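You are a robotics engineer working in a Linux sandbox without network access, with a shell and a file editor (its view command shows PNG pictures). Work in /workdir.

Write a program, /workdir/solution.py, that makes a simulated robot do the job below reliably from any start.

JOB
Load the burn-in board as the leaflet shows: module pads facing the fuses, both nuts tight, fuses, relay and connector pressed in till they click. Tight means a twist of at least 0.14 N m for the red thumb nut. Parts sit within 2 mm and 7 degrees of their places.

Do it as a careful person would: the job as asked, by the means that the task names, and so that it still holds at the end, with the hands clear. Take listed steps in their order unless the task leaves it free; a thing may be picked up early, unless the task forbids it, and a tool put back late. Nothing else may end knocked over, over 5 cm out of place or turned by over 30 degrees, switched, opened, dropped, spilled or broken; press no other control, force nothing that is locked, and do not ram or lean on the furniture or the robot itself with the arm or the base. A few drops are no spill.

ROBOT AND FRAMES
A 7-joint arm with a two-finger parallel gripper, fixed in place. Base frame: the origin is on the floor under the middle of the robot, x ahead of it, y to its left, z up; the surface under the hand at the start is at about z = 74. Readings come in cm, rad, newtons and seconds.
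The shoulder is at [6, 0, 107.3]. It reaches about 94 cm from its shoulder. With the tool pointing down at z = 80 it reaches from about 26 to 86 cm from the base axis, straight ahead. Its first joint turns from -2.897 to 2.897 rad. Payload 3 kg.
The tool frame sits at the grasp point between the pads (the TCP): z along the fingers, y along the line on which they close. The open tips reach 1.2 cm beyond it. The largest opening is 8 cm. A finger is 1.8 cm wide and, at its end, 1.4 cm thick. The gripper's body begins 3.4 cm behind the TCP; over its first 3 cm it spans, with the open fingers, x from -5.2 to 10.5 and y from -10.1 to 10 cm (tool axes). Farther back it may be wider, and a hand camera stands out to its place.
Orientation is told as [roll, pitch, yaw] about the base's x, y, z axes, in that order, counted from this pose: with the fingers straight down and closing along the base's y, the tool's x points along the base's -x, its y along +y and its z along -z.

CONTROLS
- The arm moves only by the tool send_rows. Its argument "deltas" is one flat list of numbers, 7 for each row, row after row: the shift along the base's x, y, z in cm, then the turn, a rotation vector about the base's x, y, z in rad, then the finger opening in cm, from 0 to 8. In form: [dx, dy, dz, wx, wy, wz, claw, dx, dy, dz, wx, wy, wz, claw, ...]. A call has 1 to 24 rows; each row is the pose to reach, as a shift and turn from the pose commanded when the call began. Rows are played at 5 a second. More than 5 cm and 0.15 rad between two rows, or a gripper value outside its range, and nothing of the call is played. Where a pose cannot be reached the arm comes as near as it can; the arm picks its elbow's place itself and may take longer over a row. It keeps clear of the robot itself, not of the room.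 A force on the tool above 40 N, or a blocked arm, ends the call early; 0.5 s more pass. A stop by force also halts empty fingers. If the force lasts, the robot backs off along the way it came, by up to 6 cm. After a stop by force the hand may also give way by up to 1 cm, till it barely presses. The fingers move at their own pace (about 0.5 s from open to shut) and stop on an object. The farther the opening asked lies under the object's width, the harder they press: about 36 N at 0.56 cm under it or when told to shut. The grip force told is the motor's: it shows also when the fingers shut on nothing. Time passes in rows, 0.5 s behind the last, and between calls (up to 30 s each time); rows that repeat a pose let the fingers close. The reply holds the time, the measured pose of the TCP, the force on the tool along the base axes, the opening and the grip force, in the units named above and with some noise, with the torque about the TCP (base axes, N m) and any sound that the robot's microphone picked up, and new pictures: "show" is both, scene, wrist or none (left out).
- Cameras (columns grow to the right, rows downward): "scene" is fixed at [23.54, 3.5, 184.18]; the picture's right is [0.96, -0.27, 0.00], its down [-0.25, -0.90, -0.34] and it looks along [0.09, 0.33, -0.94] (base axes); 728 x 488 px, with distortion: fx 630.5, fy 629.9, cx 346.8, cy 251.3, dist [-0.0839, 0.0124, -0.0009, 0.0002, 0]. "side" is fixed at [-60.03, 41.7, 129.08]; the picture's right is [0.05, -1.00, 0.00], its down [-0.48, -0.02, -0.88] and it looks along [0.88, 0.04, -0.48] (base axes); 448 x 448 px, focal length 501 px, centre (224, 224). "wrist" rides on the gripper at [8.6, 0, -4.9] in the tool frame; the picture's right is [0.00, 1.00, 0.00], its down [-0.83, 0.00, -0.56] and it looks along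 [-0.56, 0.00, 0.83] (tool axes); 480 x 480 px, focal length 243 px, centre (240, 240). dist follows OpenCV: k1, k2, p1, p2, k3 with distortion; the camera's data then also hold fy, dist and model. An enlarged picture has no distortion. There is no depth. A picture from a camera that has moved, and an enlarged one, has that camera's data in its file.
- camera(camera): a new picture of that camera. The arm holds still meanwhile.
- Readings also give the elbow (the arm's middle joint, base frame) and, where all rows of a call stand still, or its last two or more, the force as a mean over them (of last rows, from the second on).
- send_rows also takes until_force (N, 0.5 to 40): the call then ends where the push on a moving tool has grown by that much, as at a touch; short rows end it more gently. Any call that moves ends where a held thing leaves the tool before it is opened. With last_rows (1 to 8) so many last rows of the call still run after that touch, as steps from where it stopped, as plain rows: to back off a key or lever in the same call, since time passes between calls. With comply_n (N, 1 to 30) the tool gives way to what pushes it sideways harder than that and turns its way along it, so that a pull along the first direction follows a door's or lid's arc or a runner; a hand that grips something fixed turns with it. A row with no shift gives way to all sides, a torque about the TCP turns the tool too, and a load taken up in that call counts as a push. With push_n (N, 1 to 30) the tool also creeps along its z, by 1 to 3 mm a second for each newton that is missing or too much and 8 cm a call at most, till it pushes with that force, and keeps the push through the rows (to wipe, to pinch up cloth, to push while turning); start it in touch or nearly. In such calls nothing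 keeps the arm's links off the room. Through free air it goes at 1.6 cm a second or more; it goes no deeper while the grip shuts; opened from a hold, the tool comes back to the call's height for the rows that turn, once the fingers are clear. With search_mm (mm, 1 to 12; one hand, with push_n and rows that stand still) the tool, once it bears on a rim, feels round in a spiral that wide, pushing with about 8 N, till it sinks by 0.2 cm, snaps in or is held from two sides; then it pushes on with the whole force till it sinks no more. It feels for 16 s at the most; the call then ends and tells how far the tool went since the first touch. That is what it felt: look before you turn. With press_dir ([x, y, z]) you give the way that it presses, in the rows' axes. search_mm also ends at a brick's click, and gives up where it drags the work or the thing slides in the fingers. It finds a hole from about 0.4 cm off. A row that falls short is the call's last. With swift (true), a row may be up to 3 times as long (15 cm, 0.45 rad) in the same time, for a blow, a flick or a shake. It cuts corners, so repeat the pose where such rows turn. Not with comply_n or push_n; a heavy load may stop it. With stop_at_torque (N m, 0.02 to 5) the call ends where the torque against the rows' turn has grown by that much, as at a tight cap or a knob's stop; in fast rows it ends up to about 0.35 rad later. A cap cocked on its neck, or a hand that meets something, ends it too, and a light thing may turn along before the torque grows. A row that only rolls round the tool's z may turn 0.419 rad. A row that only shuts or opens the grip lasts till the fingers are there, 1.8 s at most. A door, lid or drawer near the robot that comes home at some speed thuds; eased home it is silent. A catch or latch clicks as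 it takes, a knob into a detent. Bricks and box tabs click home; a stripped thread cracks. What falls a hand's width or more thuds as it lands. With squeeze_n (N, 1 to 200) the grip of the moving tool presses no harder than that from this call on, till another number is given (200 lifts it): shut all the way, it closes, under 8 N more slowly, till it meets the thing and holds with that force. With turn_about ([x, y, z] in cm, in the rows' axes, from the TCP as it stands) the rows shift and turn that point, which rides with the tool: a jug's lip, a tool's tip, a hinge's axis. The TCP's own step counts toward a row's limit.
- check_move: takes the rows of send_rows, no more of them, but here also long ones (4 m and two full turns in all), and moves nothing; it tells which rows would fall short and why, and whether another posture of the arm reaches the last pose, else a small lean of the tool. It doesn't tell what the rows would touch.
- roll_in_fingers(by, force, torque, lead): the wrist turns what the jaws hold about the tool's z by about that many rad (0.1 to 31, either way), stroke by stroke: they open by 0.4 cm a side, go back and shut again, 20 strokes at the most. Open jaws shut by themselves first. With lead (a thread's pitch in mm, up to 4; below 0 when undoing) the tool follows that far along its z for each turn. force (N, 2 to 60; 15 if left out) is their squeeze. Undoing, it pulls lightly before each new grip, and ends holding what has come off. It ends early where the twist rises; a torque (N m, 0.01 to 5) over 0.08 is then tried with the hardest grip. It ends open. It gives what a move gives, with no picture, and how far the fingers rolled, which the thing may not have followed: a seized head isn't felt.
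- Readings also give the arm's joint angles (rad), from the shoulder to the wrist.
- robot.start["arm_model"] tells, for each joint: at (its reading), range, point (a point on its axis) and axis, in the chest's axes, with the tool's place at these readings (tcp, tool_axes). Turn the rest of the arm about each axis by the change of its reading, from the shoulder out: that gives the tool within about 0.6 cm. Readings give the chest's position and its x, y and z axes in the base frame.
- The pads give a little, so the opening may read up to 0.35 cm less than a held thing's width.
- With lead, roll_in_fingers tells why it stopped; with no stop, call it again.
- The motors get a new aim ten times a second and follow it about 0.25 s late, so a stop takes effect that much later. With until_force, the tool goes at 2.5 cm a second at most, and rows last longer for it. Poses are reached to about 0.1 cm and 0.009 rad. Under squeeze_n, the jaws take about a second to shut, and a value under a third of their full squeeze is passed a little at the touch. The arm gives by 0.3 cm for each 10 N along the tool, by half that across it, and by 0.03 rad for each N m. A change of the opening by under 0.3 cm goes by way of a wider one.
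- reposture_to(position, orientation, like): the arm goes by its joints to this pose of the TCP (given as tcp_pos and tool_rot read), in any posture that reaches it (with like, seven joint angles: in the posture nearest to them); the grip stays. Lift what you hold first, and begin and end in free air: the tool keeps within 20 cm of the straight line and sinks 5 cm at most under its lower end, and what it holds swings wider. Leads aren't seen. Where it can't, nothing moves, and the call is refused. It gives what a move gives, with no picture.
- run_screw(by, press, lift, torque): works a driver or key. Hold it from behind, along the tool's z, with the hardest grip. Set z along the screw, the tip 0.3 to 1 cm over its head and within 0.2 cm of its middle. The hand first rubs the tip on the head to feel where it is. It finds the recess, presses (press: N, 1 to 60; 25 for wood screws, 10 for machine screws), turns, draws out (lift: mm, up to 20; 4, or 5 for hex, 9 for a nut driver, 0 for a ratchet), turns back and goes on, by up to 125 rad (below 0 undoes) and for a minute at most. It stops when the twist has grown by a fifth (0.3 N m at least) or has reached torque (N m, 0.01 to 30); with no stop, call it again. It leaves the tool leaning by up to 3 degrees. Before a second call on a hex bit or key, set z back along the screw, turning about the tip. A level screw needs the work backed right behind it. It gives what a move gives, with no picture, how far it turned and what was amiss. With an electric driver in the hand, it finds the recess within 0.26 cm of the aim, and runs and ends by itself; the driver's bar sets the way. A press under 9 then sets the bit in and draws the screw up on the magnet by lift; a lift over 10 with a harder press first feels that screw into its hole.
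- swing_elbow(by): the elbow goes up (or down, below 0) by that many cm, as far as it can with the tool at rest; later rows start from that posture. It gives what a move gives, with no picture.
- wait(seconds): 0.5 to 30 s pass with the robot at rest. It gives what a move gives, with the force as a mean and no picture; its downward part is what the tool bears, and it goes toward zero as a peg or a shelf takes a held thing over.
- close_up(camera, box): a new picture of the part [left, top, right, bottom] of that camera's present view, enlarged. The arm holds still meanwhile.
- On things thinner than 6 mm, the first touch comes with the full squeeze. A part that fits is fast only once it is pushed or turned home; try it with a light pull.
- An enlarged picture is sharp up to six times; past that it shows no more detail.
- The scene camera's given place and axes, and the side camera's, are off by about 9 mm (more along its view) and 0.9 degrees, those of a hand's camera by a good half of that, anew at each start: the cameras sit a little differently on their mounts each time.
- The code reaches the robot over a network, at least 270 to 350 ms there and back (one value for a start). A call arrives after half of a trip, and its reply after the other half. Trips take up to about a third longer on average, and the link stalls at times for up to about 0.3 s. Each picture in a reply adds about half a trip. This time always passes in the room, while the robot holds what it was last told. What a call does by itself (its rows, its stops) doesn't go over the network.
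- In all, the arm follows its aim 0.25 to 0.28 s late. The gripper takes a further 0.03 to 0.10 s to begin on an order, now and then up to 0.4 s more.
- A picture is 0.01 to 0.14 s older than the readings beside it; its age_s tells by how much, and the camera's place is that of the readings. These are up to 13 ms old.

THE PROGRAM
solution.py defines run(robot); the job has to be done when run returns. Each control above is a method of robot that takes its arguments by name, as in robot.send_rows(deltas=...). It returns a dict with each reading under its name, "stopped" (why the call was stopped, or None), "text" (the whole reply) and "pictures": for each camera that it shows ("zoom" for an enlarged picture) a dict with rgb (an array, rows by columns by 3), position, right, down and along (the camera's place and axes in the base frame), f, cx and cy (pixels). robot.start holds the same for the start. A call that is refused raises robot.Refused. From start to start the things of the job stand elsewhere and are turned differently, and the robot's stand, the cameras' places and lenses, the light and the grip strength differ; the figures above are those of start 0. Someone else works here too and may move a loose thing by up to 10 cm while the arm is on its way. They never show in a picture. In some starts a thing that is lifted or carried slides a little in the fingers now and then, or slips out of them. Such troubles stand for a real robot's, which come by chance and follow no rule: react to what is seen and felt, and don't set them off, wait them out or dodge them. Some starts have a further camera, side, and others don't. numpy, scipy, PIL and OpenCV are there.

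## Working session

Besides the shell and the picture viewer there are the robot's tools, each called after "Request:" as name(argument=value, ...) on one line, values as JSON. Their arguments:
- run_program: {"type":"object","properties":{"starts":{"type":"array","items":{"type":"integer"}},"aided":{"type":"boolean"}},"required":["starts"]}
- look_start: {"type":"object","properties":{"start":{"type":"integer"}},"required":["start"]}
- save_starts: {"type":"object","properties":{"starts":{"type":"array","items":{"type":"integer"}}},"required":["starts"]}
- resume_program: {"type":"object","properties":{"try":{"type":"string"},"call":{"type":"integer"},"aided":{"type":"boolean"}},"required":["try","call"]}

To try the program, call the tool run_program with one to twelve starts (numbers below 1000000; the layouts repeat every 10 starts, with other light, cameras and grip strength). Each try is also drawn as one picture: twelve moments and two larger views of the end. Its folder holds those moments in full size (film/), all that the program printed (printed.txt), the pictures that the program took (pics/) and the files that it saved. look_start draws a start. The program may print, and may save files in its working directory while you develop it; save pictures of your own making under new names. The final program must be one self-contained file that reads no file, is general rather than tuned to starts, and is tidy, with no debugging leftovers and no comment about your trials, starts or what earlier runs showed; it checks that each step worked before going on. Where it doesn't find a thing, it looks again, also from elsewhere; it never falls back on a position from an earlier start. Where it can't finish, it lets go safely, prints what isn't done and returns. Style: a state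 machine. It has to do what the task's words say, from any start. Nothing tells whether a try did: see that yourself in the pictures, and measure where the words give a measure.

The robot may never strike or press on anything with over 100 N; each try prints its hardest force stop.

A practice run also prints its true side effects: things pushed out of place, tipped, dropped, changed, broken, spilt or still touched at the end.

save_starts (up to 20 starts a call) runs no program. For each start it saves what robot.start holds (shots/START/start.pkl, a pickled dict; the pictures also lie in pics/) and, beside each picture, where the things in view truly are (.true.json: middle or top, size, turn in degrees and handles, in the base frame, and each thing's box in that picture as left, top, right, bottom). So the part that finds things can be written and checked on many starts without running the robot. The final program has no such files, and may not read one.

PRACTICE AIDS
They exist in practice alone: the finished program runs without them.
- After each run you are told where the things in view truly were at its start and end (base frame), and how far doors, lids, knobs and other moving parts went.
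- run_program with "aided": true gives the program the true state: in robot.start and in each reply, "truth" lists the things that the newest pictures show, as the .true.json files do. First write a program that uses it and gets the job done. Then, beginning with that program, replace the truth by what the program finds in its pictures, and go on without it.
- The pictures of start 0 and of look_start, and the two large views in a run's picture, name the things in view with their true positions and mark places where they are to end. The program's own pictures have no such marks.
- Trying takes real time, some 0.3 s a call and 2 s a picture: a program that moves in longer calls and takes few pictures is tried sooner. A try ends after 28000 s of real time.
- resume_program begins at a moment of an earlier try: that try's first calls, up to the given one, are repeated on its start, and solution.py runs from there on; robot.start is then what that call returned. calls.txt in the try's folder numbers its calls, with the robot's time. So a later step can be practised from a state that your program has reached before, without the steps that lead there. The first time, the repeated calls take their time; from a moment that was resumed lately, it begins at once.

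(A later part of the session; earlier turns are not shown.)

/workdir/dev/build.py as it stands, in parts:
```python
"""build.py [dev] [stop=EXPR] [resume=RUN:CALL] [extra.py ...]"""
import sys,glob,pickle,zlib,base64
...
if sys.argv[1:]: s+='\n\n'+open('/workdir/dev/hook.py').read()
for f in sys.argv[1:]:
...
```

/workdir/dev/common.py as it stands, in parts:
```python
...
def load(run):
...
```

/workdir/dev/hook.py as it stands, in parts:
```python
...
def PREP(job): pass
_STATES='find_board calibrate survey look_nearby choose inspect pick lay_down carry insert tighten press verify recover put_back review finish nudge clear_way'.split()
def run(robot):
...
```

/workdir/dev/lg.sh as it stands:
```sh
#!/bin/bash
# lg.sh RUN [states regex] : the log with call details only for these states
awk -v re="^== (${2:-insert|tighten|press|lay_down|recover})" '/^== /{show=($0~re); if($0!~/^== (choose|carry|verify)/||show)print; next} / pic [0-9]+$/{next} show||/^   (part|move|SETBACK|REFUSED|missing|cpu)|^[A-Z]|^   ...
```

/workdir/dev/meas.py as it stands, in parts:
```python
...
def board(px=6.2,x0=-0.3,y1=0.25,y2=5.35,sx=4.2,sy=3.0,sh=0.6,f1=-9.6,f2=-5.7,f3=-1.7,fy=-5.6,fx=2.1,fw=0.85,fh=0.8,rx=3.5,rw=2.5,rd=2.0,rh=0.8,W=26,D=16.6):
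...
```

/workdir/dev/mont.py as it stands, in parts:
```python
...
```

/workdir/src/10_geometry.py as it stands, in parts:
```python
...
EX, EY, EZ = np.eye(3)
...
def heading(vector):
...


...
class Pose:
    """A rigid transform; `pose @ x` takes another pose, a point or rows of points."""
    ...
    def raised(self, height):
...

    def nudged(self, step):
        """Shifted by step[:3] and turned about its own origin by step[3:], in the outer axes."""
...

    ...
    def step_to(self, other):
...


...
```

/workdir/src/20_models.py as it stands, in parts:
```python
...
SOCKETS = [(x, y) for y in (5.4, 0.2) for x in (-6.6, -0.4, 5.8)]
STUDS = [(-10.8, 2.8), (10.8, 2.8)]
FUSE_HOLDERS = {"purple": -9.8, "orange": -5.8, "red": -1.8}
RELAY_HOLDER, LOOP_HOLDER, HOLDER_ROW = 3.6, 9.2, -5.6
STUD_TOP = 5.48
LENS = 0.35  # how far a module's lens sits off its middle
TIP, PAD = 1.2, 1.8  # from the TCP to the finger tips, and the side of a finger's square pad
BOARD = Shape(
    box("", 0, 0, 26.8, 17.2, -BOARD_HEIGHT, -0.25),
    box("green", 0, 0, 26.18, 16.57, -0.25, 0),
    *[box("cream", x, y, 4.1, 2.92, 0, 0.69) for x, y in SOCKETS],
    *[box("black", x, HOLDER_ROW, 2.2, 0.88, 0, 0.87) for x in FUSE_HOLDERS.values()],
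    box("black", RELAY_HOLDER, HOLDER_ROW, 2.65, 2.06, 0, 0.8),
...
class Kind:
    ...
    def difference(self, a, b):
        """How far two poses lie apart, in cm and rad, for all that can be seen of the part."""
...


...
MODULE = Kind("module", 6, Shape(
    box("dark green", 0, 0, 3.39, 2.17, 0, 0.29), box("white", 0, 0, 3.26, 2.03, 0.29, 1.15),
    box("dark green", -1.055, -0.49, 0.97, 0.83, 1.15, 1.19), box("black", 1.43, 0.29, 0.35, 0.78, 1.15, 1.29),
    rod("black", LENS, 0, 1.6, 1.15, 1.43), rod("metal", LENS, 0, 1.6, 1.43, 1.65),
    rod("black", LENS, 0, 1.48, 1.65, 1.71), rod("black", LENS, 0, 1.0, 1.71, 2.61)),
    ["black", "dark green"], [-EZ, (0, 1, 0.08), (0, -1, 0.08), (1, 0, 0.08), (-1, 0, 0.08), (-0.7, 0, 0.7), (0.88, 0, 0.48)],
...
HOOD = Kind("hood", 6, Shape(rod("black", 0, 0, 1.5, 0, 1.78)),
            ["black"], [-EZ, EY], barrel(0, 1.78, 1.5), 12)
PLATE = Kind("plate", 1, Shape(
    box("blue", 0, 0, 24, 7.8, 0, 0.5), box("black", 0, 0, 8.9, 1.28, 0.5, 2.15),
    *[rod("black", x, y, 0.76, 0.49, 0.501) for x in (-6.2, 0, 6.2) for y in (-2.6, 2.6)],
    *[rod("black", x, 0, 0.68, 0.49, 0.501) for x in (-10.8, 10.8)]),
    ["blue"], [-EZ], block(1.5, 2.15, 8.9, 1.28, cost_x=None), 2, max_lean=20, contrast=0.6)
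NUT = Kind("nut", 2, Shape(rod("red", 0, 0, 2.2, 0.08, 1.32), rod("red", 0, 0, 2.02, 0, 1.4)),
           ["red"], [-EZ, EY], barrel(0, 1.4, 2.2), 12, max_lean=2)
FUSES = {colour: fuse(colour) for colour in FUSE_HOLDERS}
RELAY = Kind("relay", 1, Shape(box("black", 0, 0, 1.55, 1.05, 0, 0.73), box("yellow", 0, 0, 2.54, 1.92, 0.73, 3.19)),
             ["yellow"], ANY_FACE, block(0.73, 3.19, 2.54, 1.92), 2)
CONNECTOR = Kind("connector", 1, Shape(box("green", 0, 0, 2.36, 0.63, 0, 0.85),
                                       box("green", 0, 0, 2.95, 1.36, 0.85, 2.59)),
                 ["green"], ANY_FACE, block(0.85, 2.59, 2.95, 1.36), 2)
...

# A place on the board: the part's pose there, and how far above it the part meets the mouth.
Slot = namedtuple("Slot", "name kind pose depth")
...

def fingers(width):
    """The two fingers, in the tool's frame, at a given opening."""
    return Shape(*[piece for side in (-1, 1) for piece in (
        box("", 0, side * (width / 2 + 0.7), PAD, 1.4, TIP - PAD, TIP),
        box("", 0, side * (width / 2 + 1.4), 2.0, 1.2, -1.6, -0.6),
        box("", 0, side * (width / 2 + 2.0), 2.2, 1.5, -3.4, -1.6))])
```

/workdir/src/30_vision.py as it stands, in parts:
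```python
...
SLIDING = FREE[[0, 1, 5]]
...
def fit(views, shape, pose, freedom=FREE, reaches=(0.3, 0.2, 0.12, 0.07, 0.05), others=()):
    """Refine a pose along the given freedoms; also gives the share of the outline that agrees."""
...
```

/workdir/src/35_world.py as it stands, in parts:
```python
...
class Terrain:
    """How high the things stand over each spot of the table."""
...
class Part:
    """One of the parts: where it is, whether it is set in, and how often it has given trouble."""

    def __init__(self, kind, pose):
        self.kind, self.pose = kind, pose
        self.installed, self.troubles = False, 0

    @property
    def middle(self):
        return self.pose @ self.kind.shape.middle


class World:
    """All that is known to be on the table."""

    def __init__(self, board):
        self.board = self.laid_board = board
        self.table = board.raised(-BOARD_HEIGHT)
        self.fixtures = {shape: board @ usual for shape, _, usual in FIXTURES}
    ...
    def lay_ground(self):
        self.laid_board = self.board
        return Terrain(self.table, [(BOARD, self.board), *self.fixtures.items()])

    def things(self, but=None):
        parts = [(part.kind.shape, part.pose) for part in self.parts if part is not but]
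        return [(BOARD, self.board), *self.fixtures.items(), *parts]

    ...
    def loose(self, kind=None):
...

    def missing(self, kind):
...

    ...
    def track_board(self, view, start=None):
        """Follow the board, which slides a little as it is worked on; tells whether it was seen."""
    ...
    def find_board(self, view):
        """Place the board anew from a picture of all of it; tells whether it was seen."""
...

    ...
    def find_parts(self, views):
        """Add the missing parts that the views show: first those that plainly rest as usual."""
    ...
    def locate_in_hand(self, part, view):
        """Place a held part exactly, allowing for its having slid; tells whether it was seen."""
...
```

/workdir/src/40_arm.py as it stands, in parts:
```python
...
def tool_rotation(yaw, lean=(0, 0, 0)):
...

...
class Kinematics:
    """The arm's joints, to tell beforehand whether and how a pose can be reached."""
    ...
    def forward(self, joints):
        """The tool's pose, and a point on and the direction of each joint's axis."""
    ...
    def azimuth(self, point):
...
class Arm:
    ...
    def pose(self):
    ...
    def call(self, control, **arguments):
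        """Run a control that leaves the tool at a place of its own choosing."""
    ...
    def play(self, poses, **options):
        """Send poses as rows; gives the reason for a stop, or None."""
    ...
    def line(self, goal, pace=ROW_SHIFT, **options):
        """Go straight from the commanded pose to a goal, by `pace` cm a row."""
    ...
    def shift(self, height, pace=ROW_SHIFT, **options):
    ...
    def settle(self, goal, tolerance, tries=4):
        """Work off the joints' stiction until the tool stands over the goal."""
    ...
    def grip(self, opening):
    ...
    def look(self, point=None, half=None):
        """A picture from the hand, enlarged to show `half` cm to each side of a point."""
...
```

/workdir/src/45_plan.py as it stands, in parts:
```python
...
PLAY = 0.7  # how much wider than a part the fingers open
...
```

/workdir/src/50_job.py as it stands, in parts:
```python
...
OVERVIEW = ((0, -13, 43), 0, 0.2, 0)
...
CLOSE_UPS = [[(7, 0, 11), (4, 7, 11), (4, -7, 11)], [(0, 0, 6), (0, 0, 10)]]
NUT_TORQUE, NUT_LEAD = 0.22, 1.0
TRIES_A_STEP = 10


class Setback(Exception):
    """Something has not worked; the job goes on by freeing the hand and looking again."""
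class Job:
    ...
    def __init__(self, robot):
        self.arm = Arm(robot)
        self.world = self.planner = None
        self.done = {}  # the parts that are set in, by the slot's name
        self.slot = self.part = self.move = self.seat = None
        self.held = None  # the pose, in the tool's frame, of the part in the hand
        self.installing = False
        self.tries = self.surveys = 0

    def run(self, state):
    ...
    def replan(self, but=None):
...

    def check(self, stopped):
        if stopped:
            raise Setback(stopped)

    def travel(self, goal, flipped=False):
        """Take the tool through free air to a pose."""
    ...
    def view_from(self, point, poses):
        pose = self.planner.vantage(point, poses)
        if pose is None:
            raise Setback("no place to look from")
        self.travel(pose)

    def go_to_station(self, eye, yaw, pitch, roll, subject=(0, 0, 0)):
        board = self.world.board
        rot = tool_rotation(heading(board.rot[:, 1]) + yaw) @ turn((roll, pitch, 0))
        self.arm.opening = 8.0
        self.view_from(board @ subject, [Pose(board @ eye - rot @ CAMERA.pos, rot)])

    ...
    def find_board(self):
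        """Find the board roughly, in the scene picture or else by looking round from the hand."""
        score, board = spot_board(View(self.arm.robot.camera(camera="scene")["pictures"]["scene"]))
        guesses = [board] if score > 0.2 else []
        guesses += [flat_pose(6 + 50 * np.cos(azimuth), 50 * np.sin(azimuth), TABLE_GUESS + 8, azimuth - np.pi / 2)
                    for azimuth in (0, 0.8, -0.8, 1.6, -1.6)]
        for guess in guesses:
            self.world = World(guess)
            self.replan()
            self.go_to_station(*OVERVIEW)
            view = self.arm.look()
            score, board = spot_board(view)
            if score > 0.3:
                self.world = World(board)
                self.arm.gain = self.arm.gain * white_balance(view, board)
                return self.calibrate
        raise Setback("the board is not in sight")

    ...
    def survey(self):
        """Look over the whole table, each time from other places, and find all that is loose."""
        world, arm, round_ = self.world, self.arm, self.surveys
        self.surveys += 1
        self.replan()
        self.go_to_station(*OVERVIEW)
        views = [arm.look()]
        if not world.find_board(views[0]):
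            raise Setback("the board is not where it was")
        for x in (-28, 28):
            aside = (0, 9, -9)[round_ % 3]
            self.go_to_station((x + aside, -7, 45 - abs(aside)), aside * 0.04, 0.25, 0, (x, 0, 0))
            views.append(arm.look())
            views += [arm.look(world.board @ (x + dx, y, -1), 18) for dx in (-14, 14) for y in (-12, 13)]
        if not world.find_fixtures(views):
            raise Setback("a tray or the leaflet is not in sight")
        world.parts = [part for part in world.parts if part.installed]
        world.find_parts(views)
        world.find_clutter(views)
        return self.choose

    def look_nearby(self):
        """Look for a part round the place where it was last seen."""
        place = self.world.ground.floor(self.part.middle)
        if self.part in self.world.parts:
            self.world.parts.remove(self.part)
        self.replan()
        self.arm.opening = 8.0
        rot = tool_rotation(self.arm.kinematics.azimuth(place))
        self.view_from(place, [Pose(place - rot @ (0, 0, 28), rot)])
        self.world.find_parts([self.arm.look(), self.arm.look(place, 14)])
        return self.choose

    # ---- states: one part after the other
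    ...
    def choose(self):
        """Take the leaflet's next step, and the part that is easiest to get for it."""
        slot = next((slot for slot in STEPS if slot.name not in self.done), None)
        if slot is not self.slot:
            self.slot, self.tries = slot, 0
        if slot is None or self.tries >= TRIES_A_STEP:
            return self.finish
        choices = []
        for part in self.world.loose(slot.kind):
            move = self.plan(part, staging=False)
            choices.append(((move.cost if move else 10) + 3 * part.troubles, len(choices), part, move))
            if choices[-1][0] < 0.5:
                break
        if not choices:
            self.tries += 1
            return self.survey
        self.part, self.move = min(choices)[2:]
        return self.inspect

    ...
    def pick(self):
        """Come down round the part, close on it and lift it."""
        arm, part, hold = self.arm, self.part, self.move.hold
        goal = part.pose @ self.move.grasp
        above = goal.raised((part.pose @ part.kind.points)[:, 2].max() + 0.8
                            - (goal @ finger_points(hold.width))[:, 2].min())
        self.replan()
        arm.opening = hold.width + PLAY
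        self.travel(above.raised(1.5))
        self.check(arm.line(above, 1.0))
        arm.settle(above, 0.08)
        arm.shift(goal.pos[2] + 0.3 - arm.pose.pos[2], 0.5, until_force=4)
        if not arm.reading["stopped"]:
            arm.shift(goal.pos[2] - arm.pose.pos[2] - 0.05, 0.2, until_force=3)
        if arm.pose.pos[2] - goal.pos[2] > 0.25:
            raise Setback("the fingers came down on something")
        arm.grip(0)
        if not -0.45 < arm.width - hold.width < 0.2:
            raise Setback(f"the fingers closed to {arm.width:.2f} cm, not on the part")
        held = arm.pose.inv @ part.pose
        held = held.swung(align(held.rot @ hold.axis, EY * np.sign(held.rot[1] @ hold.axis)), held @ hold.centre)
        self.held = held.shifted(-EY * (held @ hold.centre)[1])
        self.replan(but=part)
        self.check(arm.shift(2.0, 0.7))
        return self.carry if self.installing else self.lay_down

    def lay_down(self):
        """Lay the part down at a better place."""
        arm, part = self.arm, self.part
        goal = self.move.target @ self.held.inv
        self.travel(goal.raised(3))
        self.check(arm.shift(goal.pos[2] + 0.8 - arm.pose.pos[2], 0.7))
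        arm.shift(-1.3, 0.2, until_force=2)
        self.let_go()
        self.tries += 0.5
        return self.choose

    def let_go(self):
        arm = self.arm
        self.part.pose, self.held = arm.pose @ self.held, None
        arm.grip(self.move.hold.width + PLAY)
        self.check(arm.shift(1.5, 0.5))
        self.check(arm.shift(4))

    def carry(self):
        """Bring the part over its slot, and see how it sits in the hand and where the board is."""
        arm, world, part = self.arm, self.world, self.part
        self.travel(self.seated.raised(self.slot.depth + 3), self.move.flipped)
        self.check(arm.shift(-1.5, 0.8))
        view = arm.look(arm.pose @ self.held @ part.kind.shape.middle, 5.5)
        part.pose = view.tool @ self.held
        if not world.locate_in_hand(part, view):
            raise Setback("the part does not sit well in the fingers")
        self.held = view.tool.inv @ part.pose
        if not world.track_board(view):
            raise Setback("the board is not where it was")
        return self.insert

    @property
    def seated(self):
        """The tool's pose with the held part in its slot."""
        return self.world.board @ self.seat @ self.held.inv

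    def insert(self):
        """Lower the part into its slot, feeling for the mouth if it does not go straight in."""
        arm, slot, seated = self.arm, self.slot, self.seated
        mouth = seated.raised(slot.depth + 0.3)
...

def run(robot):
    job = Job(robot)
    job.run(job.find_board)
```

```bash
cd /workdir && ls runs; dev/lg.sh 014 | head -80; cat dev/common.py
```

```text
002_start2
003_start2
004_start2
005_start2
006_start2
007_start2
008_start2
008_start3
009_start2
009_start3
010_start0
010_start1
010_start4
010_start5
010_start6
010_start7
010_start8
010_start9
011_start1
012_start1
013_start1
014_start1
   cpu 6.3
== inspect @238 hood 4
   part [-8.94,-13.89,-0.53] tilt 0.0 share 0.92 0.01 0.005
   move True cost 0.12 lean [3,3] area 0.74 flip False tool [-8.94,-13.87,0.03] [-6.28,0.16,3.44]
== pick @242 hood 4
   SETBACK the held thing left the tool; the commanded pose is now the measured one
   part [-8.94,-13.89,-0.53] tilt 0.0 share 0.92 0.01 0.005 board 0 [0. 0.]
== recover @251 hood 4
== finish @251 hood 4
import sys,pickle,glob,numpy as np,cv2
sys.path.insert(0,'/workdir/dev')
from mont import mont
for _f in sorted(glob.glob('/workdir/src/*.py')): exec(compile(open(_f).read(),_f,'exec'),globals())
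np.set_printoptions(precision=3,suppress=True,linewidth=160)
def draw(view,things,reach=None,col=(255,0,255)):
    im=np.clip(view.rgb,0,255).astype('u1').copy()
    for shape,pose in things:
        o=find_outline(view,shape,pose,reach or 0.05)
        for p,w in zip(view.project(pose@o.points),o.weights): cv2.circle(im,tuple(int(round(a*8)) for a in p),6,col if w>0.2 else (0,255,255),-1,cv2.LINE_AA,3)
    return im
def pfit(views_poses,make,params,free,reaches=(0.3,0.2,0.1,0.07,0.05,0.05),freedom=LEVEL):
    """views_poses: list of [views,pose]; fits named params and poses"""
    params=dict(params); nf=len(freedom)
    for reach in reaches:
        shape=make(**params)
        O=[[find_outline(v,shape,p,reach) for v in vs] for vs,p in views_poses]
        w=np.concatenate([o.weights for os in O for o in os])
        def res(x):
            s=make(**{**params,**{k:params[k]+x[i] for i,k in enumerate(free)}}); out=[]
            for j,((vs,p),os) in enumerate(zip(views_poses,O)):
                q=p.nudged(x[len(free)+nf*j:len(free)+nf*j+nf]@freedom)
                out+=[misfit(v,o._replace(points=s.on_edges(o.edges,o.fractions)),q) for v,o in zip(vs,os)]
            return np.concatenate(out)
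        x=solve(res,len(free)+nf*len(views_poses),w,reach/3); r=res(x)
        for i,k in enumerate(free): params[k]+=x[i]
        for j,vp in enumerate(views_poses): vp[1]=vp[1].nudged(x[len(free)+nf*j:len(free)+nf*j+nf]@freedom)
    print({k:round(float(params[k]),3) for k in free},'med',np.median(abs(r[w>.2])).round(4),'share',np.mean((abs(r)<.035)&(w>.2)).round(2),[(p.pos,round(heading(p.rot[:,0])/DEG,2)) for _,p in views_poses][:3])
    return params
import inspect
def defaults(f): return {k:v.default for k,v in inspect.signature(f).parameters.items()}

def load(run):
    D=pickle.load(open(glob.glob(f'/workdir/runs/{run}*/log.pkl')[0],'rb')); V=[]
    mount=Pose(*D['mount'])
    import json
    J=[json.load(open(f)) for f in sorted(glob.glob(f'/workdir/runs/{run}*/pics/*.json')) if '/000_' not in f]
    for c,j in zip(D['L'],J):
        if len(J)==len(D['L']): c['told']=(j['position'],Rotation.from_matrix(np.array([j['right'],j['down'],j['along']]).T).as_matrix())
        R=c['told'][1]; v=View(dict(rgb=c['rgb'],right=R[:,0],down=R[:,1],along=R[:,2],position=c['told'][0],f=c['f'],cx=c['c'][0]+.5,cy=c['c'][1]+.5),mount)
        v.tag=c['tag']; v.tool=Pose(*c['tool']); v.width=c['width']; v.blockers=[(fingers(c['width']),v.tool)]; V.append(v)
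    B=Pose(*D['board'])
    if run in RUNS.values():
        import os
        f=f'/workdir/dev/cal_{run}.pkl'
        if not os.path.exists(f):
            m,b=calibrate([v for v in V if v.tag=='cal'],B); pickle.dump((m.pos,m.rot,b.pos,b.rot),open(f,'wb'))
        a=pickle.load(open(f,'rb')); mount=Pose(*a[:2]); B=Pose(*a[2:])
        for v in V: v.pose=v.told@mount
        pl=Plan(V[0],B@(0,-1,-1.42),20,3); q=B.inv@pl.points; m=pl.seen&(np.abs(q[...,1]+1)>11)&(np.abs(q[...,1]+1)<17)&(np.abs(q[...,0])<14)
        g=TABLE_COLOUR/np.median(V[0].sample(V[0].project(pl.points))[m],0)
        for v in V: v.rgb=(v.rgb*g).astype('f4')
    return V,B,mount,D
RUNS={s:('009' if s in(2,3) else '010')+f'_start{s}' for s in range(10)}
def true_board(B):
    yaw=round(heading(B.rot[:,0])/(np.pi/4))*np.pi/4; R=turn(EZ*yaw); p=R@np.round(R.T@B.pos); return flat_pose(p[0],p[1],75.42,yaw)

def world(s):
    V,B,M,D=load(RUNS[s]); W=World(B); d=pickle.load(open(f'/workdir/dev/world{s}.pkl','rb'))
    W.fixtures={f[0]:Pose(*p) for f,p in zip(FIXTURES,d['fix'])}; W.ground=Terrain(W.table,[(BOARD,B),*W.fixtures.items()])
    W.parts=[Part(KINDS[k],Pose(p,r)) for k,p,r in d['parts']]; W.clutter=[(Shape(Piece(*c)),Pose(p,r)) for c,p,r in d['clutter']]
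    return W,V
def truth(s):
    import json
    T={}
    for f in glob.glob(f'/workdir/shots/{s}/pics/*true.json')+glob.glob(f'/workdir/shots/{s+10}/pics/*true.json'):
        for t in json.load(open(f))['things']: T[tuple(t['centre'])]=t
    return list(T.values())
def crop(v,things,point,half=2.6,size=240,reach=.12,others=()):
    u=v.project(point); h=half*v.scale(point); k=size/(2*h)
    im=np.clip(cv2.warpAffine(v.rgb,np.array([[k,0,size/2-k*u[0]],[0,k,size/2-k*u[1]]]),(size,size),flags=cv2.INTER_CUBIC),0,255).astype('u1')
    for sh,p in things:
        o=find_outline(v,sh,p,reach,others)
        if not o.expected: continue
        for q,w,r in zip((v.project(p@o.points)-u)*k+size/2,o.weights,misfit(v,o,p)): cv2.circle(im,tuple(int(round(a*8)) for a in q),9,(255,0,255) if w>.2 and abs(r)<max(.035,1.2/v.scale(point)) else (0,255,255),-1,cv2.LINE_AA,3)
    return im
```

View /workdir/start0/pics/000_scene.png

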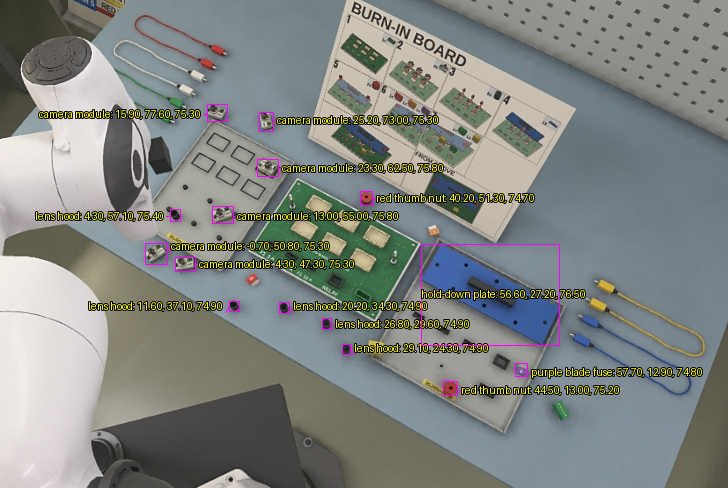

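```bash
cd /workdir && cat runs/014_start1/log.txt | cut -c1-220; ls runs/014_start1 runs/014_start1/pics | head -40; tail -30 runs/014_start1/calls.txt | cut -c1-200
```

```text
== choose @238 hood 3
   cpu 6.3
== inspect @238 hood 4
   239 t435 r6 [-15.57, -11.97, 0.8]  -> [-8.73, -5.92, 11.12] F [0.2, 0.1, -0.2] w 7.97  
   240 pic 1
   241 t437 r4 [-0.22, -7.95, -5.98]  -> [-8.93, -13.82, 5.08] F [-0.3, -0.1, -0.2] w 7.97  
   242 pic 2
   part [-8.94, -13.89, -0.53] tilt 0.0 share 0.92 0.01 0.005
   move True cost 0.12 lean [3, 3] area 0.74 flip False tool [-8.94, -13.87, 0.03] [-6.28, 0.16, 3.44]
== pick @242 hood 4
   243 t440 r2 [0.01, -0.02, -1.21]  -> [-8.8, -13.85, 3.95] F [0.3, -0.4, -0.4] w 2.19  
   244 t441 r2 [-0.04, -0.01, -1.51]  -> [-9.0, -13.8, 2.43] F [-1.0, -0.3, 0.4] w 2.19  
   245 t442 r1 [0.05, -0.05, -0.02]  -> [-8.92, -13.91, 2.43] F [0.0, -0.5, -1.3] w 2.19  
   246 t444 r5 [0.0, 0.0, -2.1] {'until_force': 4} -> [-8.85, -13.91, 0.31] F [0.6, -0.8, 0.6] w 2.19  
   247 t445 r2 [0.0, 0.0, -0.33] {'until_force': 3} -> [-8.88, -13.88, -0.03] F [0.7, 0.0, -0.4] w 2.19  
   248 t446 r1 [0.0, 0.0, 0.0]  -> [-8.89, -13.88, -0.02] F [-0.0, -0.0, 0.0] w 1.39  
   249 t448 r3 [0.0, 0.0, 2.0]  -> [-8.94, -13.85, 1.94] F [0.3, -0.7, -1.0] w 1.39  
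== carry @249 hood 4
   250 t450 r5 [2.62, 14.09, 5.34]  -> [-6.21, 0.34, 7.15] F [0.0, 0.0, 0.2] w 0.0  
   251 t451 r2 [0.0, 0.0, -1.5]  -> [-6.16, 0.31, 7.11] F [0.6, 0.7, -0.8] w 0.0 stopped in row 1: the held thing left the tool 
   SETBACK stopped in row 1: the held thing left the tool; the commanded pose is now the measured one
   part [-8.94, -13.89, -0.53] tilt 0.0 share 0.92 0.01 0.005 board 0 [0. 0.]
== recover @251 hood 4
== finish @251 hood 4
   252 t452 r2 [0.0, 0.0, 5.0]  -> [-6.07, 0.22, 12.12] F [-0.8, -0.2, -0.1] w 0.0  
runs/014_start1:
calls.txt
film
film.png
log.txt
pics
printed.txt
solution.py
states.pkl

runs/014_start1/pics:
279_zoom.json
279_zoom.png
282_zoom.json
282_zoom.png
284_zoom.json
284_zoom.png
223 405.4 s send_rows
224 407.0 s send_rows
225 408.2 s send_rows
226 409.5 s send_rows
227 410.8 s send_rows
228 414.5 s send_rows
229 415.8 s send_rows
230 416.1 s close_up
231 417.8 s send_rows
232 418.8 s send_rows
233 420.3 s send_rows
234 421.8 s send_rows
235 423.1 s send_rows
236 424.7 s send_rows
237 425.6 s send_rows
238 425.9 s close_up
239 434.7 s send_rows
240 435.1 s close_up
241 436.9 s send_rows
242 437.2 s close_up
243 439.8 s send_rows
244 441.1 s send_rows
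245 442.1 s send_rows
246 443.9 s send_rows
247 445.1 s send_rows
248 446.4 s send_rows
249 447.9 s send_rows
250 449.7 s send_rows
251 450.7 s send_rows
252 452.0 s send_rows
```

View /workdir/runs/014_start1/film.png

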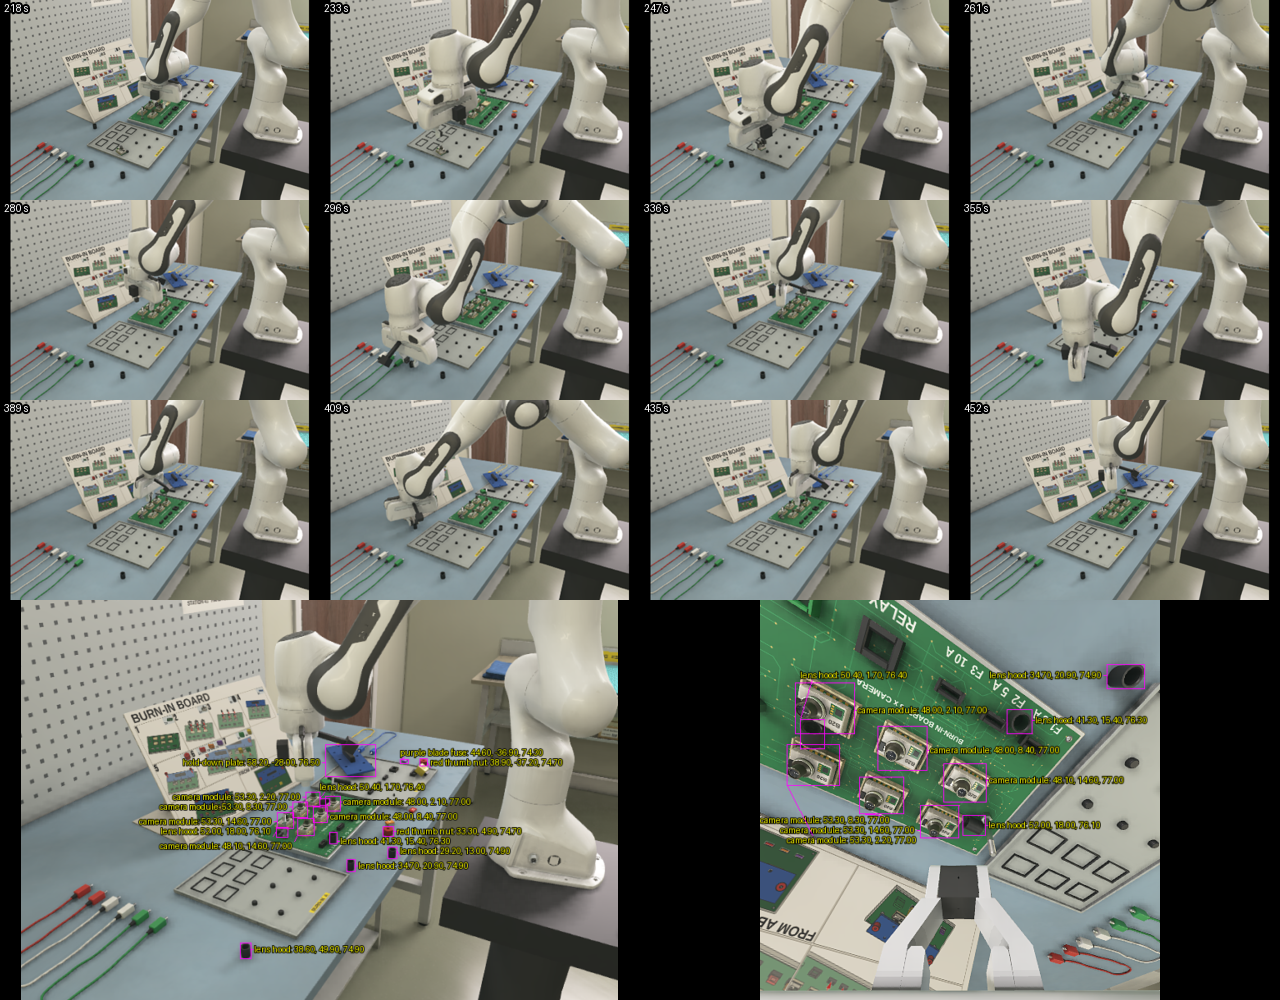

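```bash
cd /workdir
python3 - <<'EOF'
import re
p='src/50_job.py'; s=open(p).read()

s=s.replace('''NUT_TORQUE, NUT_LEAD = 0.22, 1.0
''','''NUT_TORQUE, NUT_LEAD = 0.22, 1.0
PRESS_FORCES = (22, 32)
''')

s=s.replace('''        self.held = None  # the pose, in the tool's frame, of the part in the hand
''','''        self.held = None  # the pose, in the tool's frame, of the part in the hand
        self.taken_at = None  # the tool's pose when it closed on that part
''')

s=s.replace('''    def check(self, stopped):
        if stopped:
            raise Setback(stopped)
''','''    @property
    def holding(self):
        return self.held is not None and self.arm.width > self.move.hold.width - 0.6

    def check(self, stopped):
        """Make sure that a move has run to its end, with the part still in the hand."""
        if self.held is not None and not self.holding:
            raise Setback("the part has slipped out of the fingers")
        if stopped:
            raise Setback(stopped)
''')

s=s.replace('''        if pose is None:
            raise Setback("no place to look from")
        self.travel(pose)
''','''        if pose is None:
            raise Setback("no place to look from")
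        if self.held is None:
            self.arm.opening = 8.0
        self.travel(pose)
''')
s=s.replace('''        self.arm.opening = 8.0
        self.view_from(board @ subject''','''        self.view_from(board @ subject''')
s=s.replace('''        self.replan()
        self.arm.opening = 8.0
        rot = tool_rotation(self.arm.kinematics.azimuth(place))''','''        self.replan()
        rot = tool_rotation(self.arm.kinematics.azimuth(place))''')
s=s.replace('''        self.replan()
        arm.opening = 8.0
        views = []''','''        self.replan()
        views = []''')
s=s.replace('''        if not world.find_board(views[0]):
            raise Setback("the board is not where it was")
''','''        if not world.find_board(views[0]):
            raise Setback("the board is not where it was")
        if self.done:
            views.append(arm.look(world.board.pos, 15))
''')
s=s.replace('''        self.world.find_parts([self.arm.look(), self.arm.look(place, 14)])
        return self.choose
''','''        self.world.find_parts([self.arm.look(), self.arm.look(place, 14)])
        return self.survey if self.world.missing(self.part.kind) else self.choose
''')
s=s.replace('''        held = arm.pose.inv @ part.pose
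''','''        self.taken_at = arm.pose
        held = arm.pose.inv @ part.pose
''')

a=s.index('    def lay_down(self):'); b=s.index('def run(robot):')
s=s[:a]+'''    def lay_down(self):
        """Lay the part down at a better place."""
        self.set_down(self.move.target @ self.held.inv)
        self.tries += 0.5
        return self.look_nearby

    def set_down(self, goal):
        """Lower the held part till it touches, about at a pose of the tool, and let it go."""
        self.travel(goal.raised(3))
        if not self.arm.shift(goal.pos[2] + 0.6 - self.arm.pose.pos[2], 0.5, until_force=3):
            self.arm.shift(-1.6, 0.2, until_force=2)
        self.let_go()

    def let_go(self):
        arm = self.arm
        self.part.pose, self.held = arm.pose @ self.held, None
        arm.grip(self.move.hold.width + PLAY)
        self.check(arm.play([arm.aim.raised(height) for height in (0.4, 0.9, 1.5, 3, 5.5)]))

    def carry(self):
        """Bring the part over its slot, and see how it sits in the hand and where the board is."""
        arm, world, part = self.arm, self.world, self.part
        self.travel(self.seated.raised(self.slot.depth + 3), self.move.flipped)
        self.check(arm.shift(-1.5, 0.8))
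        view = arm.look(arm.pose @ self.held @ part.kind.shape.middle, max(part.kind.shape.radius + 1, 5.5))
        part.pose = view.tool @ self.held
        if not world.locate_in_hand(part, view):
            raise Setback("the part does not sit well in the fingers")
        self.held = view.tool.inv @ part.pose
        return self.insert if world.track_board(view) else self.follow_board

    def follow_board(self):
        """Find the board again, with the part still in the hand."""
        self.tries += 1
        self.go_to_station(*OVERVIEW)
        if self.tries > TRIES_A_STEP or not self.world.find_board(self.arm.look()):
            raise Setback("the board is not in sight")
        self.replan(but=self.part)
        return self.carry

    @property
    def seated(self):
        """The tool's pose with the held part in its slot."""
        return self.world.board @ self.seat @ self.held.inv

    def insert(self):
        """Lower the part into its slot, feeling for the mouth if it does not go straight in."""
        arm, slot, seated = self.arm, self.slot, self.seated
        mouth = seated.raised(slot.depth + 0.3)
        self.check(arm.line(arm.aim.nudged(arm.pose.step_to(mouth)), 0.5, until_force=5))
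        arm.settle(mouth, 0.04)
        arm.heard = ""
        arm.shift(seated.pos[2] - 0.2 - arm.pose.pos[2], 0.2, until_force=5)
        self.check(None)
        if arm.pose.pos[2] - seated.pos[2] > slot.entered:
            arm.play([arm.aim] * 4, push_n=8, search_mm=4, press_dir=[0, 0, -1])
        if arm.pose.pos[2] - seated.pos[2] > slot.entered:
            raise Setback("the part does not go in")
        if slot.kind is NUT:
            return self.tighten
        self.let_go()
        return self.press if slot.clicks else self.verify

    def tighten(self):
        """Run the nut down its stud till it is tight."""
        for _ in range(5):
            reading = self.arm.call("roll_in_fingers", by=31, lead=NUT_LEAD, torque=NUT_TORQUE)
            print(reading["text"])
            if reading["stopped"]:
                break
        self.let_go()
        return self.verify

    def press(self):
        """Press the part home with the shut finger tips, till it clicks."""
        arm, world = self.arm, self.world
        top = world.board @ self.seat @ (0, 0, self.slot.kind.shape.points[:, 2].max())
        self.replan()
        self.view_from(top, [Pose(top + EZ * (TIP + 3), tool_rotation(heading(world.board.rot[:, 1])))])
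        arm.opening = 0.0
        goal = arm.aim.raised(-3)
        arm.play([arm.aim] * 3)
        self.check(arm.line(arm.aim.nudged(arm.pose.step_to(goal.raised(1))), 0.7))
        arm.settle(goal.raised(1), 0.08)
        for force in PRESS_FORCES:
            arm.shift(-2.6, 0.2, until_force=force)
            print(arm.reading["text"])
            arm.line(goal.raised(1), 0.7)
            if "click" in arm.heard:
                break
        self.check(arm.shift(4))
        return self.verify

    def verify(self):
        """See that the part sits in its slot."""
        world, part = self.world, self.part
        view = self.arm.look(part.middle, max(part.kind.shape.radius + 1, 5.5))
        world.track_board(view)
        seat = world.board @ self.seat
        part.pose, share = fit([view], part.kind.shape, seat, SLIDING, others=world.things(but=part))
        part.snap = f"{(seat.step_to(part.pose)[:3] @ world.board.rot).round(2)}"
        part.share = share
        if share < 0.35 or part.kind.difference(seat, part.pose)[0] > 0.25:
            raise Setback("the part does not sit in its place")
        world.install(part)
        self.done[self.slot.name] = part
        return self.choose

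    # ---- states: clearing up

    def recover(self):
        """Draw the hand up, put back what it still holds, and look again."""
        arm = self.arm
        if self.holding and not arm.shift(2.5, 0.3, until_force=6):
            return self.put_back
        if self.held is not None:
            self.part.pose, self.held = arm.pose @ self.held, None
        if arm.opening < arm.width + 0.1 and arm.width > 0.2:
            arm.grip(arm.width + PLAY)
        arm.shift(4, 0.8, until_force=10)
        if self.slot is None:
            return self.survey if self.surveys else self.find_board
        if self.part is None:
            return self.survey
        self.part.troubles += 1
        return self.look_nearby

    def put_back(self):
        """Put the part back where it was taken from."""
        self.set_down(self.taken_at)
        self.part.troubles += 1
        return self.look_nearby

    def finish(self):
        """Draw the hand away and tell what is not done."""
        self.arm.shift(5)
        for slot in STEPS:
            if slot.name not in self.done:
                print(f"not done: {slot.name}")


'''+s[b:]
s=s.replace('''        if slot is not self.slot:
            self.slot, self.tries = slot, 0
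''','''        self.part = None
        if slot is not self.slot:
            self.slot, self.tries = slot, 0
''')
open(p,'w').write(s)

p='src/20_models.py'; s=open(p).read()
a=s.index('# A place on the board'); b=s.index('def fingers')
s=s[:a]+'''# A place on the board: the part's pose there, how far above that it meets the mouth, from which
# height on it has surely gone in, and whether it has to be pressed home.
Slot = namedtuple("Slot", "name kind pose depth entered clicks", defaults=[False])
STEPS = [
    *[Slot(f"module {number}", MODULE, Pose((x, y, 0.28)), 0.41, 0.2) for number, (x, y) in enumerate(SOCKETS, 1)],
    *[Slot(f"hood {number}", HOOD, Pose((x + LENS, y, 1.99)), 0.9, 0.3) for number, (x, y) in enumerate(SOCKETS, 1)],
    Slot("plate", PLATE, Pose((0, 2.8, 3.77)), STUD_TOP - 3.77, 0.4),
    *[Slot(f"nut {number}", NUT, Pose((x, y, 4.27)), STUD_TOP - 4.27, 1.1) for number, (x, y) in enumerate(STUDS, 1)],
    *[Slot(f"{colour} fuse", FUSES[colour], Pose((x, HOLDER_ROW, 0.23)), 0.64, 0.45, True)
      for colour, x in FUSE_HOLDERS.items()],
    Slot("relay", RELAY, Pose((RELAY_HOLDER, HOLDER_ROW, 0.07)), 0.73, 0.5, True),
    Slot("connector", CONNECTOR, Pose((LOOP_HOLDER, HOLDER_ROW, 0.05)), 0.85, 0.6, True)]


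'''+s[b:]
open(p,'w').write(s)

p='src/35_world.py'; s=open(p).read()
s=s.replace('''        return Terrain(self.table, [(BOARD, self.board), *self.fixtures.items()])
''','''        installed = [(part.kind.shape, part.pose) for part in self.parts if part.installed]
        return Terrain(self.table, [(BOARD, self.board), *self.fixtures.items(), *installed])

    def install(self, part):
        part.installed = True
        self.ground = self.lay_ground()
''')
s=s.replace('''        parts = [(part.kind.shape, part.pose) for part in self.parts if part is not but]
        return Terrain(''','''        parts = [(part.kind.shape, part.pose) for part in self.loose() if part is not but]
        return Terrain(''')
open(p,'w').write(s)
EOF
sed -i "s/'find_board calibrate survey look_nearby choose inspect pick lay_down carry insert/'find_board calibrate survey look_nearby choose inspect pick lay_down carry follow_board insert/" dev/hook.py
cat > dev/x_late.py <<'EOF'
def PREP(job):
    for s in STEPS[:15]: job.done.setdefault(s.name,None)
EOF
python3 dev/build.py dev dev/x_late.py
```

```text
(no output)
```

Request:
run_program(starts=[22])

```text
start 22: the program ran to its end; ended at 582 s after 284 calls; force stops 0; side effects: none; picture: runs/015_start22/film.png
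truly, at the start (base frame, cm): camera module middle [-1.3, 67.1, 75.3], turned -78.0 degrees; lens hood middle [4.9, 45.0, 74.9], turned 165.0 degrees; camera module middle [20.2, 82.0, 75.3], turned -113.0 degrees; lens hood middle [20.5, 36.4, 74.9], turned 5.0 degrees; camera module middle [18.1, 55.7, 75.8], turned -21.0 degrees; lens hood middle [0.1, 50.4, 74.9], turned 50.0 degrees; camera module middle [-8.1, 62.8, 75.3], turned 44.0 degrees; lens hood middle [17.6, 38.8, 74.9], turned -157.0 degrees; camera module middle [14.1, 51.8, 75.8], turned -121.0 degrees; lens hood middle [3.4, 71.6, 74.9], turned 89.0 degrees; camera module middle [23.9, 75.1, 75.3], turned 152.0 degrees; lens hood middle [8.9, 41.4, 74.9], turned -117.0 degrees; hold-down plate middle [56.6, 27.2, 76.5], turned -45.0 degrees; red thumb nut middle [31.3, 21.2, 74.7], turned 110.0 degrees; red thumb nut middle [49.3, 7.4, 75.2], turned 87.0 degrees; purple blade fuse middle [41.3, 15.6, 74.8], turned -21.0 degrees
truly, at the end (base frame, cm): camera module middle [-1.3, 67.1, 75.3], turned -78.0 degrees; lens hood middle [4.9, 45.0, 74.9], turned 165.0 degrees; camera module middle [20.2, 82.0, 75.3], turned -113.0 degrees; lens hood middle [20.5, 36.4, 74.9], turned 5.0 degrees; camera module middle [18.1, 55.7, 75.8], turned -21.0 degrees; lens hood middle [0.1, 50.4, 74.9], turned 50.0 degrees; camera module middle [-8.1, 62.8, 75.3], turned 44.0 degrees; lens hood middle [17.6, 38.8, 74.9], turned -157.0 degrees; camera module middle [14.1, 51.8, 75.8], turned -121.0 degrees; lens hood middle [3.4, 71.6, 74.9], turned 89.0 degrees; camera module middle [23.9, 75.1, 75.3], turned 152.0 degrees; lens hood middle [8.9, 41.4, 74.9], turned -117.0 degrees; hold-down plate middle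 [56.6, 27.2, 76.5], turned -45.0 degrees; red thumb nut middle [31.3, 21.2, 74.7], turned 110.0 degrees; red thumb nut middle [49.3, 7.4, 75.2], turned 87.0 degrees; purple blade fuse middle [55.8, -0.5, 74.3], turned 15.0 degrees
purple fuse: it found no way there; nothing moved
purple fuse: it found no way there; nothing moved
purple fuse: it found no way there; nothing moved
purple fuse: it found no way there; nothing moved
purple fuse: it found no way there; nothing moved
purple fuse: it found no way there; nothing moved
purple fuse: it found no way there; nothing moved
purple fuse: it found no way there; nothing moved
purple fuse: it found no way there; nothing moved
purple fuse: it found no way there; nothing moved
not done: purple fuse
not done: orange fuse
not done: red fuse
not done: relay
not done: connector
real 594 sim 582.1 calls 274 pics 66 done 15
```

```bash
cd /workdir; dev/lg.sh 015 "carry|lay_down|put_back|recover" | head -70
```

```text
== find_board @0 
== calibrate @3 
== survey @19 
   missing [] mount [ 0.0201  0.1306  0.3546  0.0071 -0.0019 -0.0004] board [31.9  43.17 75.47] -44.83 bias [ 0.011 -0.002 -0.009]
   cpu 35.7
== inspect @34 purple fuse
   part [26.16,-12.95,-0.69] tilt 90.0 share 0.94 0.02 0.025
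   move False cost 12.16 lean [33,33] area 0.09 flip False tool [26.02,-12.64,0.61] [47.64,-14.06,0.11]
   cpu 8.6
== pick @38 purple fuse
== lay_down @45 purple fuse
   46 t106 r13 [21.62,-1.39,0.51]  -> [47.59,-14.11,3.22] F [0.3,-0.6,-0.6] w 1.77  
   47 t108 r6 [0.0,0.0,-2.51] u3 -> [47.7,-14.1,0.65] F [-0.8,-0.3,0.1] w 1.77  
   48 t110 r8 [0.0,0.0,-1.6] u2 -> [47.61,-14.03,0.12] F [-0.1,0.0,-0.5] w 1.77 TOUCH 
   49 t111 r1 [0.0,0.0,0.0]  -> [47.63,-14.03,0.12] F [0.4,0.2,-0.0] w 2.57  
   50 t113 r5 [0.0,0.0,5.5]  -> [47.65,-14.07,5.51] F [-0.9,-0.4,-0.1] w 2.57  
== look_nearby @50 purple fuse
== inspect @53 purple fuse
   part [47.88,-14.16,-1.19] tilt 90.0 share 0.82 0.00 0.025
   move True cost 5.65 lean [45,45] area 0.15 flip True tool [48.74,-14.66,0.08] [-9.8,-6.87,2.17]
== pick @57 purple fuse
== carry @63 purple fuse
   64 t142 r20 [-46.42,8.25,22.83]  -> [2.32,-6.35,24.9] F [0.5,-0.5,-0.9] w 1.79  
   65 t144 r2 [-2.32,0.41,1.14]  -> [-0.02,-5.97,26.04] F [-0.6,-0.3,-0.4] w 1.79  
   REFUSED reposture_to {'position': [20.15,45.24,99.25],'orientation': [-0.0,-0.78,0.79],'like': [2.07,0.43,-0.71,2.43,-2.46,0.32,-3.16]} it found no way there; nothing 
   part [47.88,-14.16,-1.19] tilt 90.0 share 0.82 0.00 0.025 board 0.83 [0.01 0.06]
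== recover @65 purple fuse
   66 t146 r9 [0.0,0.0,2.5] u6 -> [-0.02,-6.0,28.52] F [0.1,0.4,0.6] w 1.79  
== put_back @66 purple fuse
   67 t152 r20 [46.38,-8.28,-24.27]  -> [46.47,-14.33,4.21] F [-0.2,0.2,-0.1] w 1.79  
   68 t153 r2 [2.32,-0.41,-1.21]  -> [48.69,-14.7,3.08] F [-0.0,-0.3,-1.2] w 1.79  
   69 t155 r5 [0.0,0.0,-2.45] u3 -> [48.66,-14.78,0.53] F [0.6,-0.4,0.3] w 1.79  
   70 t156 r8 [0.0,0.0,-1.6] u2 -> [48.64,-14.77,0.03] F [-0.3,0.7,0.8] w 1.79 TOUCH 
   71 t158 r1 [0.0,0.0,0.0]  -> [48.64,-14.76,0.03] F [0.1,-0.3,0.2] w 2.56  
   72 t160 r5 [0.0,0.0,5.5]  -> [48.49,-14.95,5.49] F [0.0,0.0,-0.7] w 2.56  
== look_nearby @72 purple fuse
== inspect @75 purple fuse
   part [47.81,-14.28,-1.19] tilt 90.0 share 0.89 0.00 0.010
   move True cost 5.65 lean [45,45] area 0.15 flip True tool [48.67,-14.78,0.08] [-9.8,-6.87,2.17]
== pick @79 purple fuse
== carry @85 purple fuse
   86 t187 r20 [-46.35,8.36,22.67]  -> [2.25,-6.5,24.75] F [0.1,-0.1,0.4] w 1.77  
   87 t188 r2 [-2.32,0.42,1.13]  -> [-0.03,-6.09,25.95] F [-0.6,-0.5,0.5] w 1.77  
   REFUSED reposture_to {'position': [20.11,45.2,99.37],'orientation': [-0.0,-0.78,0.79],'like': [2.07,0.42,-0.72,2.43,-2.46,0.32,-3.17]} it found no way there; nothing m
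   part [47.81,-14.28,-1.19] tilt 90.0 share 0.89 0.00 0.010 board 0.83 [0.01 0.06]
== recover @87 purple fuse
   88 t191 r9 [0.0,0.0,2.5] u6 -> [-0.02,-5.96,28.36] F [0.3,-1.2,-1.3] w 1.77  
== put_back @88 purple fuse
   89 t196 r20 [46.47,-8.33,-24.19]  -> [46.44,-14.38,4.25] F [-0.7,0.7,-0.2] w 1.77  
   90 t197 r2 [2.32,-0.42,-1.21]  -> [48.75,-14.83,3.08] F [-0.8,0.5,-1.1] w 1.77  
   91 t199 r5 [0.0,0.0,-2.4] u3 -> [48.76,-14.79,0.59] F [0.6,-0.6,0.2] w 1.77  
   92 t201 r8 [0.0,0.0,-1.6] u2 -> [48.72,-14.72,0.05] F [0.1,0.1,1.4] w 1.77 TOUCH 
   93 t202 r1 [0.0,0.0,0.0]  -> [48.78,-14.7,0.06] F [-0.2,0.2,0.2] w 2.57  
   94 t204 r5 [0.0,0.0,5.5]  -> [48.72,-14.61,5.57] F [0.1,0.6,-0.3] w 2.57  
== look_nearby @94 purple fuse
== inspect @97 purple fuse
   part [47.76,-14.16,-1.19] tilt 90.0 share 0.84 0.01 0.020
   move True cost 5.65 lean [45,45] area 0.15 flip True tool [48.62,-14.67,0.08] [-9.8,-6.87,2.17]
== pick @101 purple fuse
== carry @107 purple fuse
   108 t232 r20 [-46.31,8.25,22.71]  -> [2.24,-6.39,24.87] F [0.2,-0.6,-0.1] w 1.78  
   109 t234 r2 [-2.32,0.41,1.14]  -> [-0.03,-6.06,25.96] F [-0.4,0.0,1.7] w 1.78  
   REFUSED reposture_to {'position': [20.1,45.19,99.22],'orientation': [0.0,-0.79,0.79],'like': [2.07,0.43,-0.71,2.43,-2.46,0.32,-3.16]} it found no way there; nothing mo
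   part [47.76,-14.16,-1.19] tilt 90.0 share 0.84 0.01 0.020 board 0.83 [0.01 0.06]
== recover @109 purple fuse
   110 t237 r9 [0.0,0.0,2.5] u6 -> [0.07,-6.06,28.48] F [-0.5,0.6,-0.2] w 1.78  
== put_back @110 purple fuse
   111 t242 r20 [46.27,-8.2,-24.18]  -> [46.39,-14.19,4.26] F [-0.3,-0.1,0.1] w 1.78  
   112 t243 r2 [2.31,-0.41,-1.21]  -> [48.66,-14.54,3.07] F [-0.6,0.1,0.2] w 1.78  
   113 t245 r5 [0.0,0.0,-2.37] u3 -> [48.68,-14.6,0.78] F [-0.1,0.1,0.2] w 1.78  
```

```bash
cd /workdir && cat > dev/t16.py <<'EOF'
from common import *
S=pickle.load(open('/workdir/shots/2/start.pkl','rb')); K=Kinematics(S)
print(K.limits.T); print(K.zero); print(K.points); print(K.axes); print(K.tool.pos)
q=np.zeros(7); t,p,a=K.forward(q); print(p,a,t.pos,t.rot)
print(S['text'][:1500])
EOF
cd dev && python3 t16.py
```

```text
[[-2.862 -1.728 -2.862  0.105 -2.862 -0.576 -3.648]
 [ 2.862  1.728  2.862  3.037  2.862  3.124  2.077]]
[ 1.471 -0.267  0.45   2.573  0.158  0.816  1.799]
[[  6.     0.   107.31]
 [  6.     0.   107.31]
 [  5.17  -8.29 137.79]
 [  2.31  -0.8  139.75]
 [ -6.54  31.58 119.37]
 [ -6.54  31.58 119.37]
 [ -8.53  40.16 108.67]]
[[ 0.     0.     1.   ]
 [-0.995  0.099  0.   ]
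 [-0.026 -0.262  0.965]
 [-0.938 -0.328 -0.115]
 [-0.165  0.709 -0.685]
 [-0.974 -0.226 -0.   ]
 [ 0.     0.    -1.   ]]
[-8.53 40.16 98.67]
[[  6.      0.    107.31 ]
 [  6.      0.    107.31 ]
 [  6.001   0.002 138.908]
 [ 14.255  -0.001 138.908]
 [  6.01    0.001 177.303]
 [  6.01    0.001 177.303]
 [ -2.794  -0.001 188.006]] [[ 0.  0.  1.]
 [-0.  1.  0.]
 [-0. -0.  1.]
 [-0.  1.  0.]
 [ 0. -0.  1.]
 [-0.  1.  0.]
 [ 0. -0.  1.]] [ -2.793  -0.004 198.006] [[ 1. -0.  0.]
 [ 0.  1. -0.]
 [-0.  0.  1.]]
clock: 0.0
tcp_pos: [-8.53, 40.15, 98.65]
tool_rot: [0.0, 0.0, 0.0]
ft_force: [-1.3, 0.4, -0.5]
ft_torque: [0.01, 0.0, 0.04]
width: 8.03
finger_force: 0.0
joint angles: [1.471, -0.267, 0.45, 2.573, 0.159, 0.815, 1.799]
elbow: [2.52, -0.8, 139.72]
chest position: [-0.0, -0.0, 107.31]
chest axes: [[1.0, 0.0, 0.0], [0.0, 1.0, 0.0], [0.0, 0.0, 1.0]]
```

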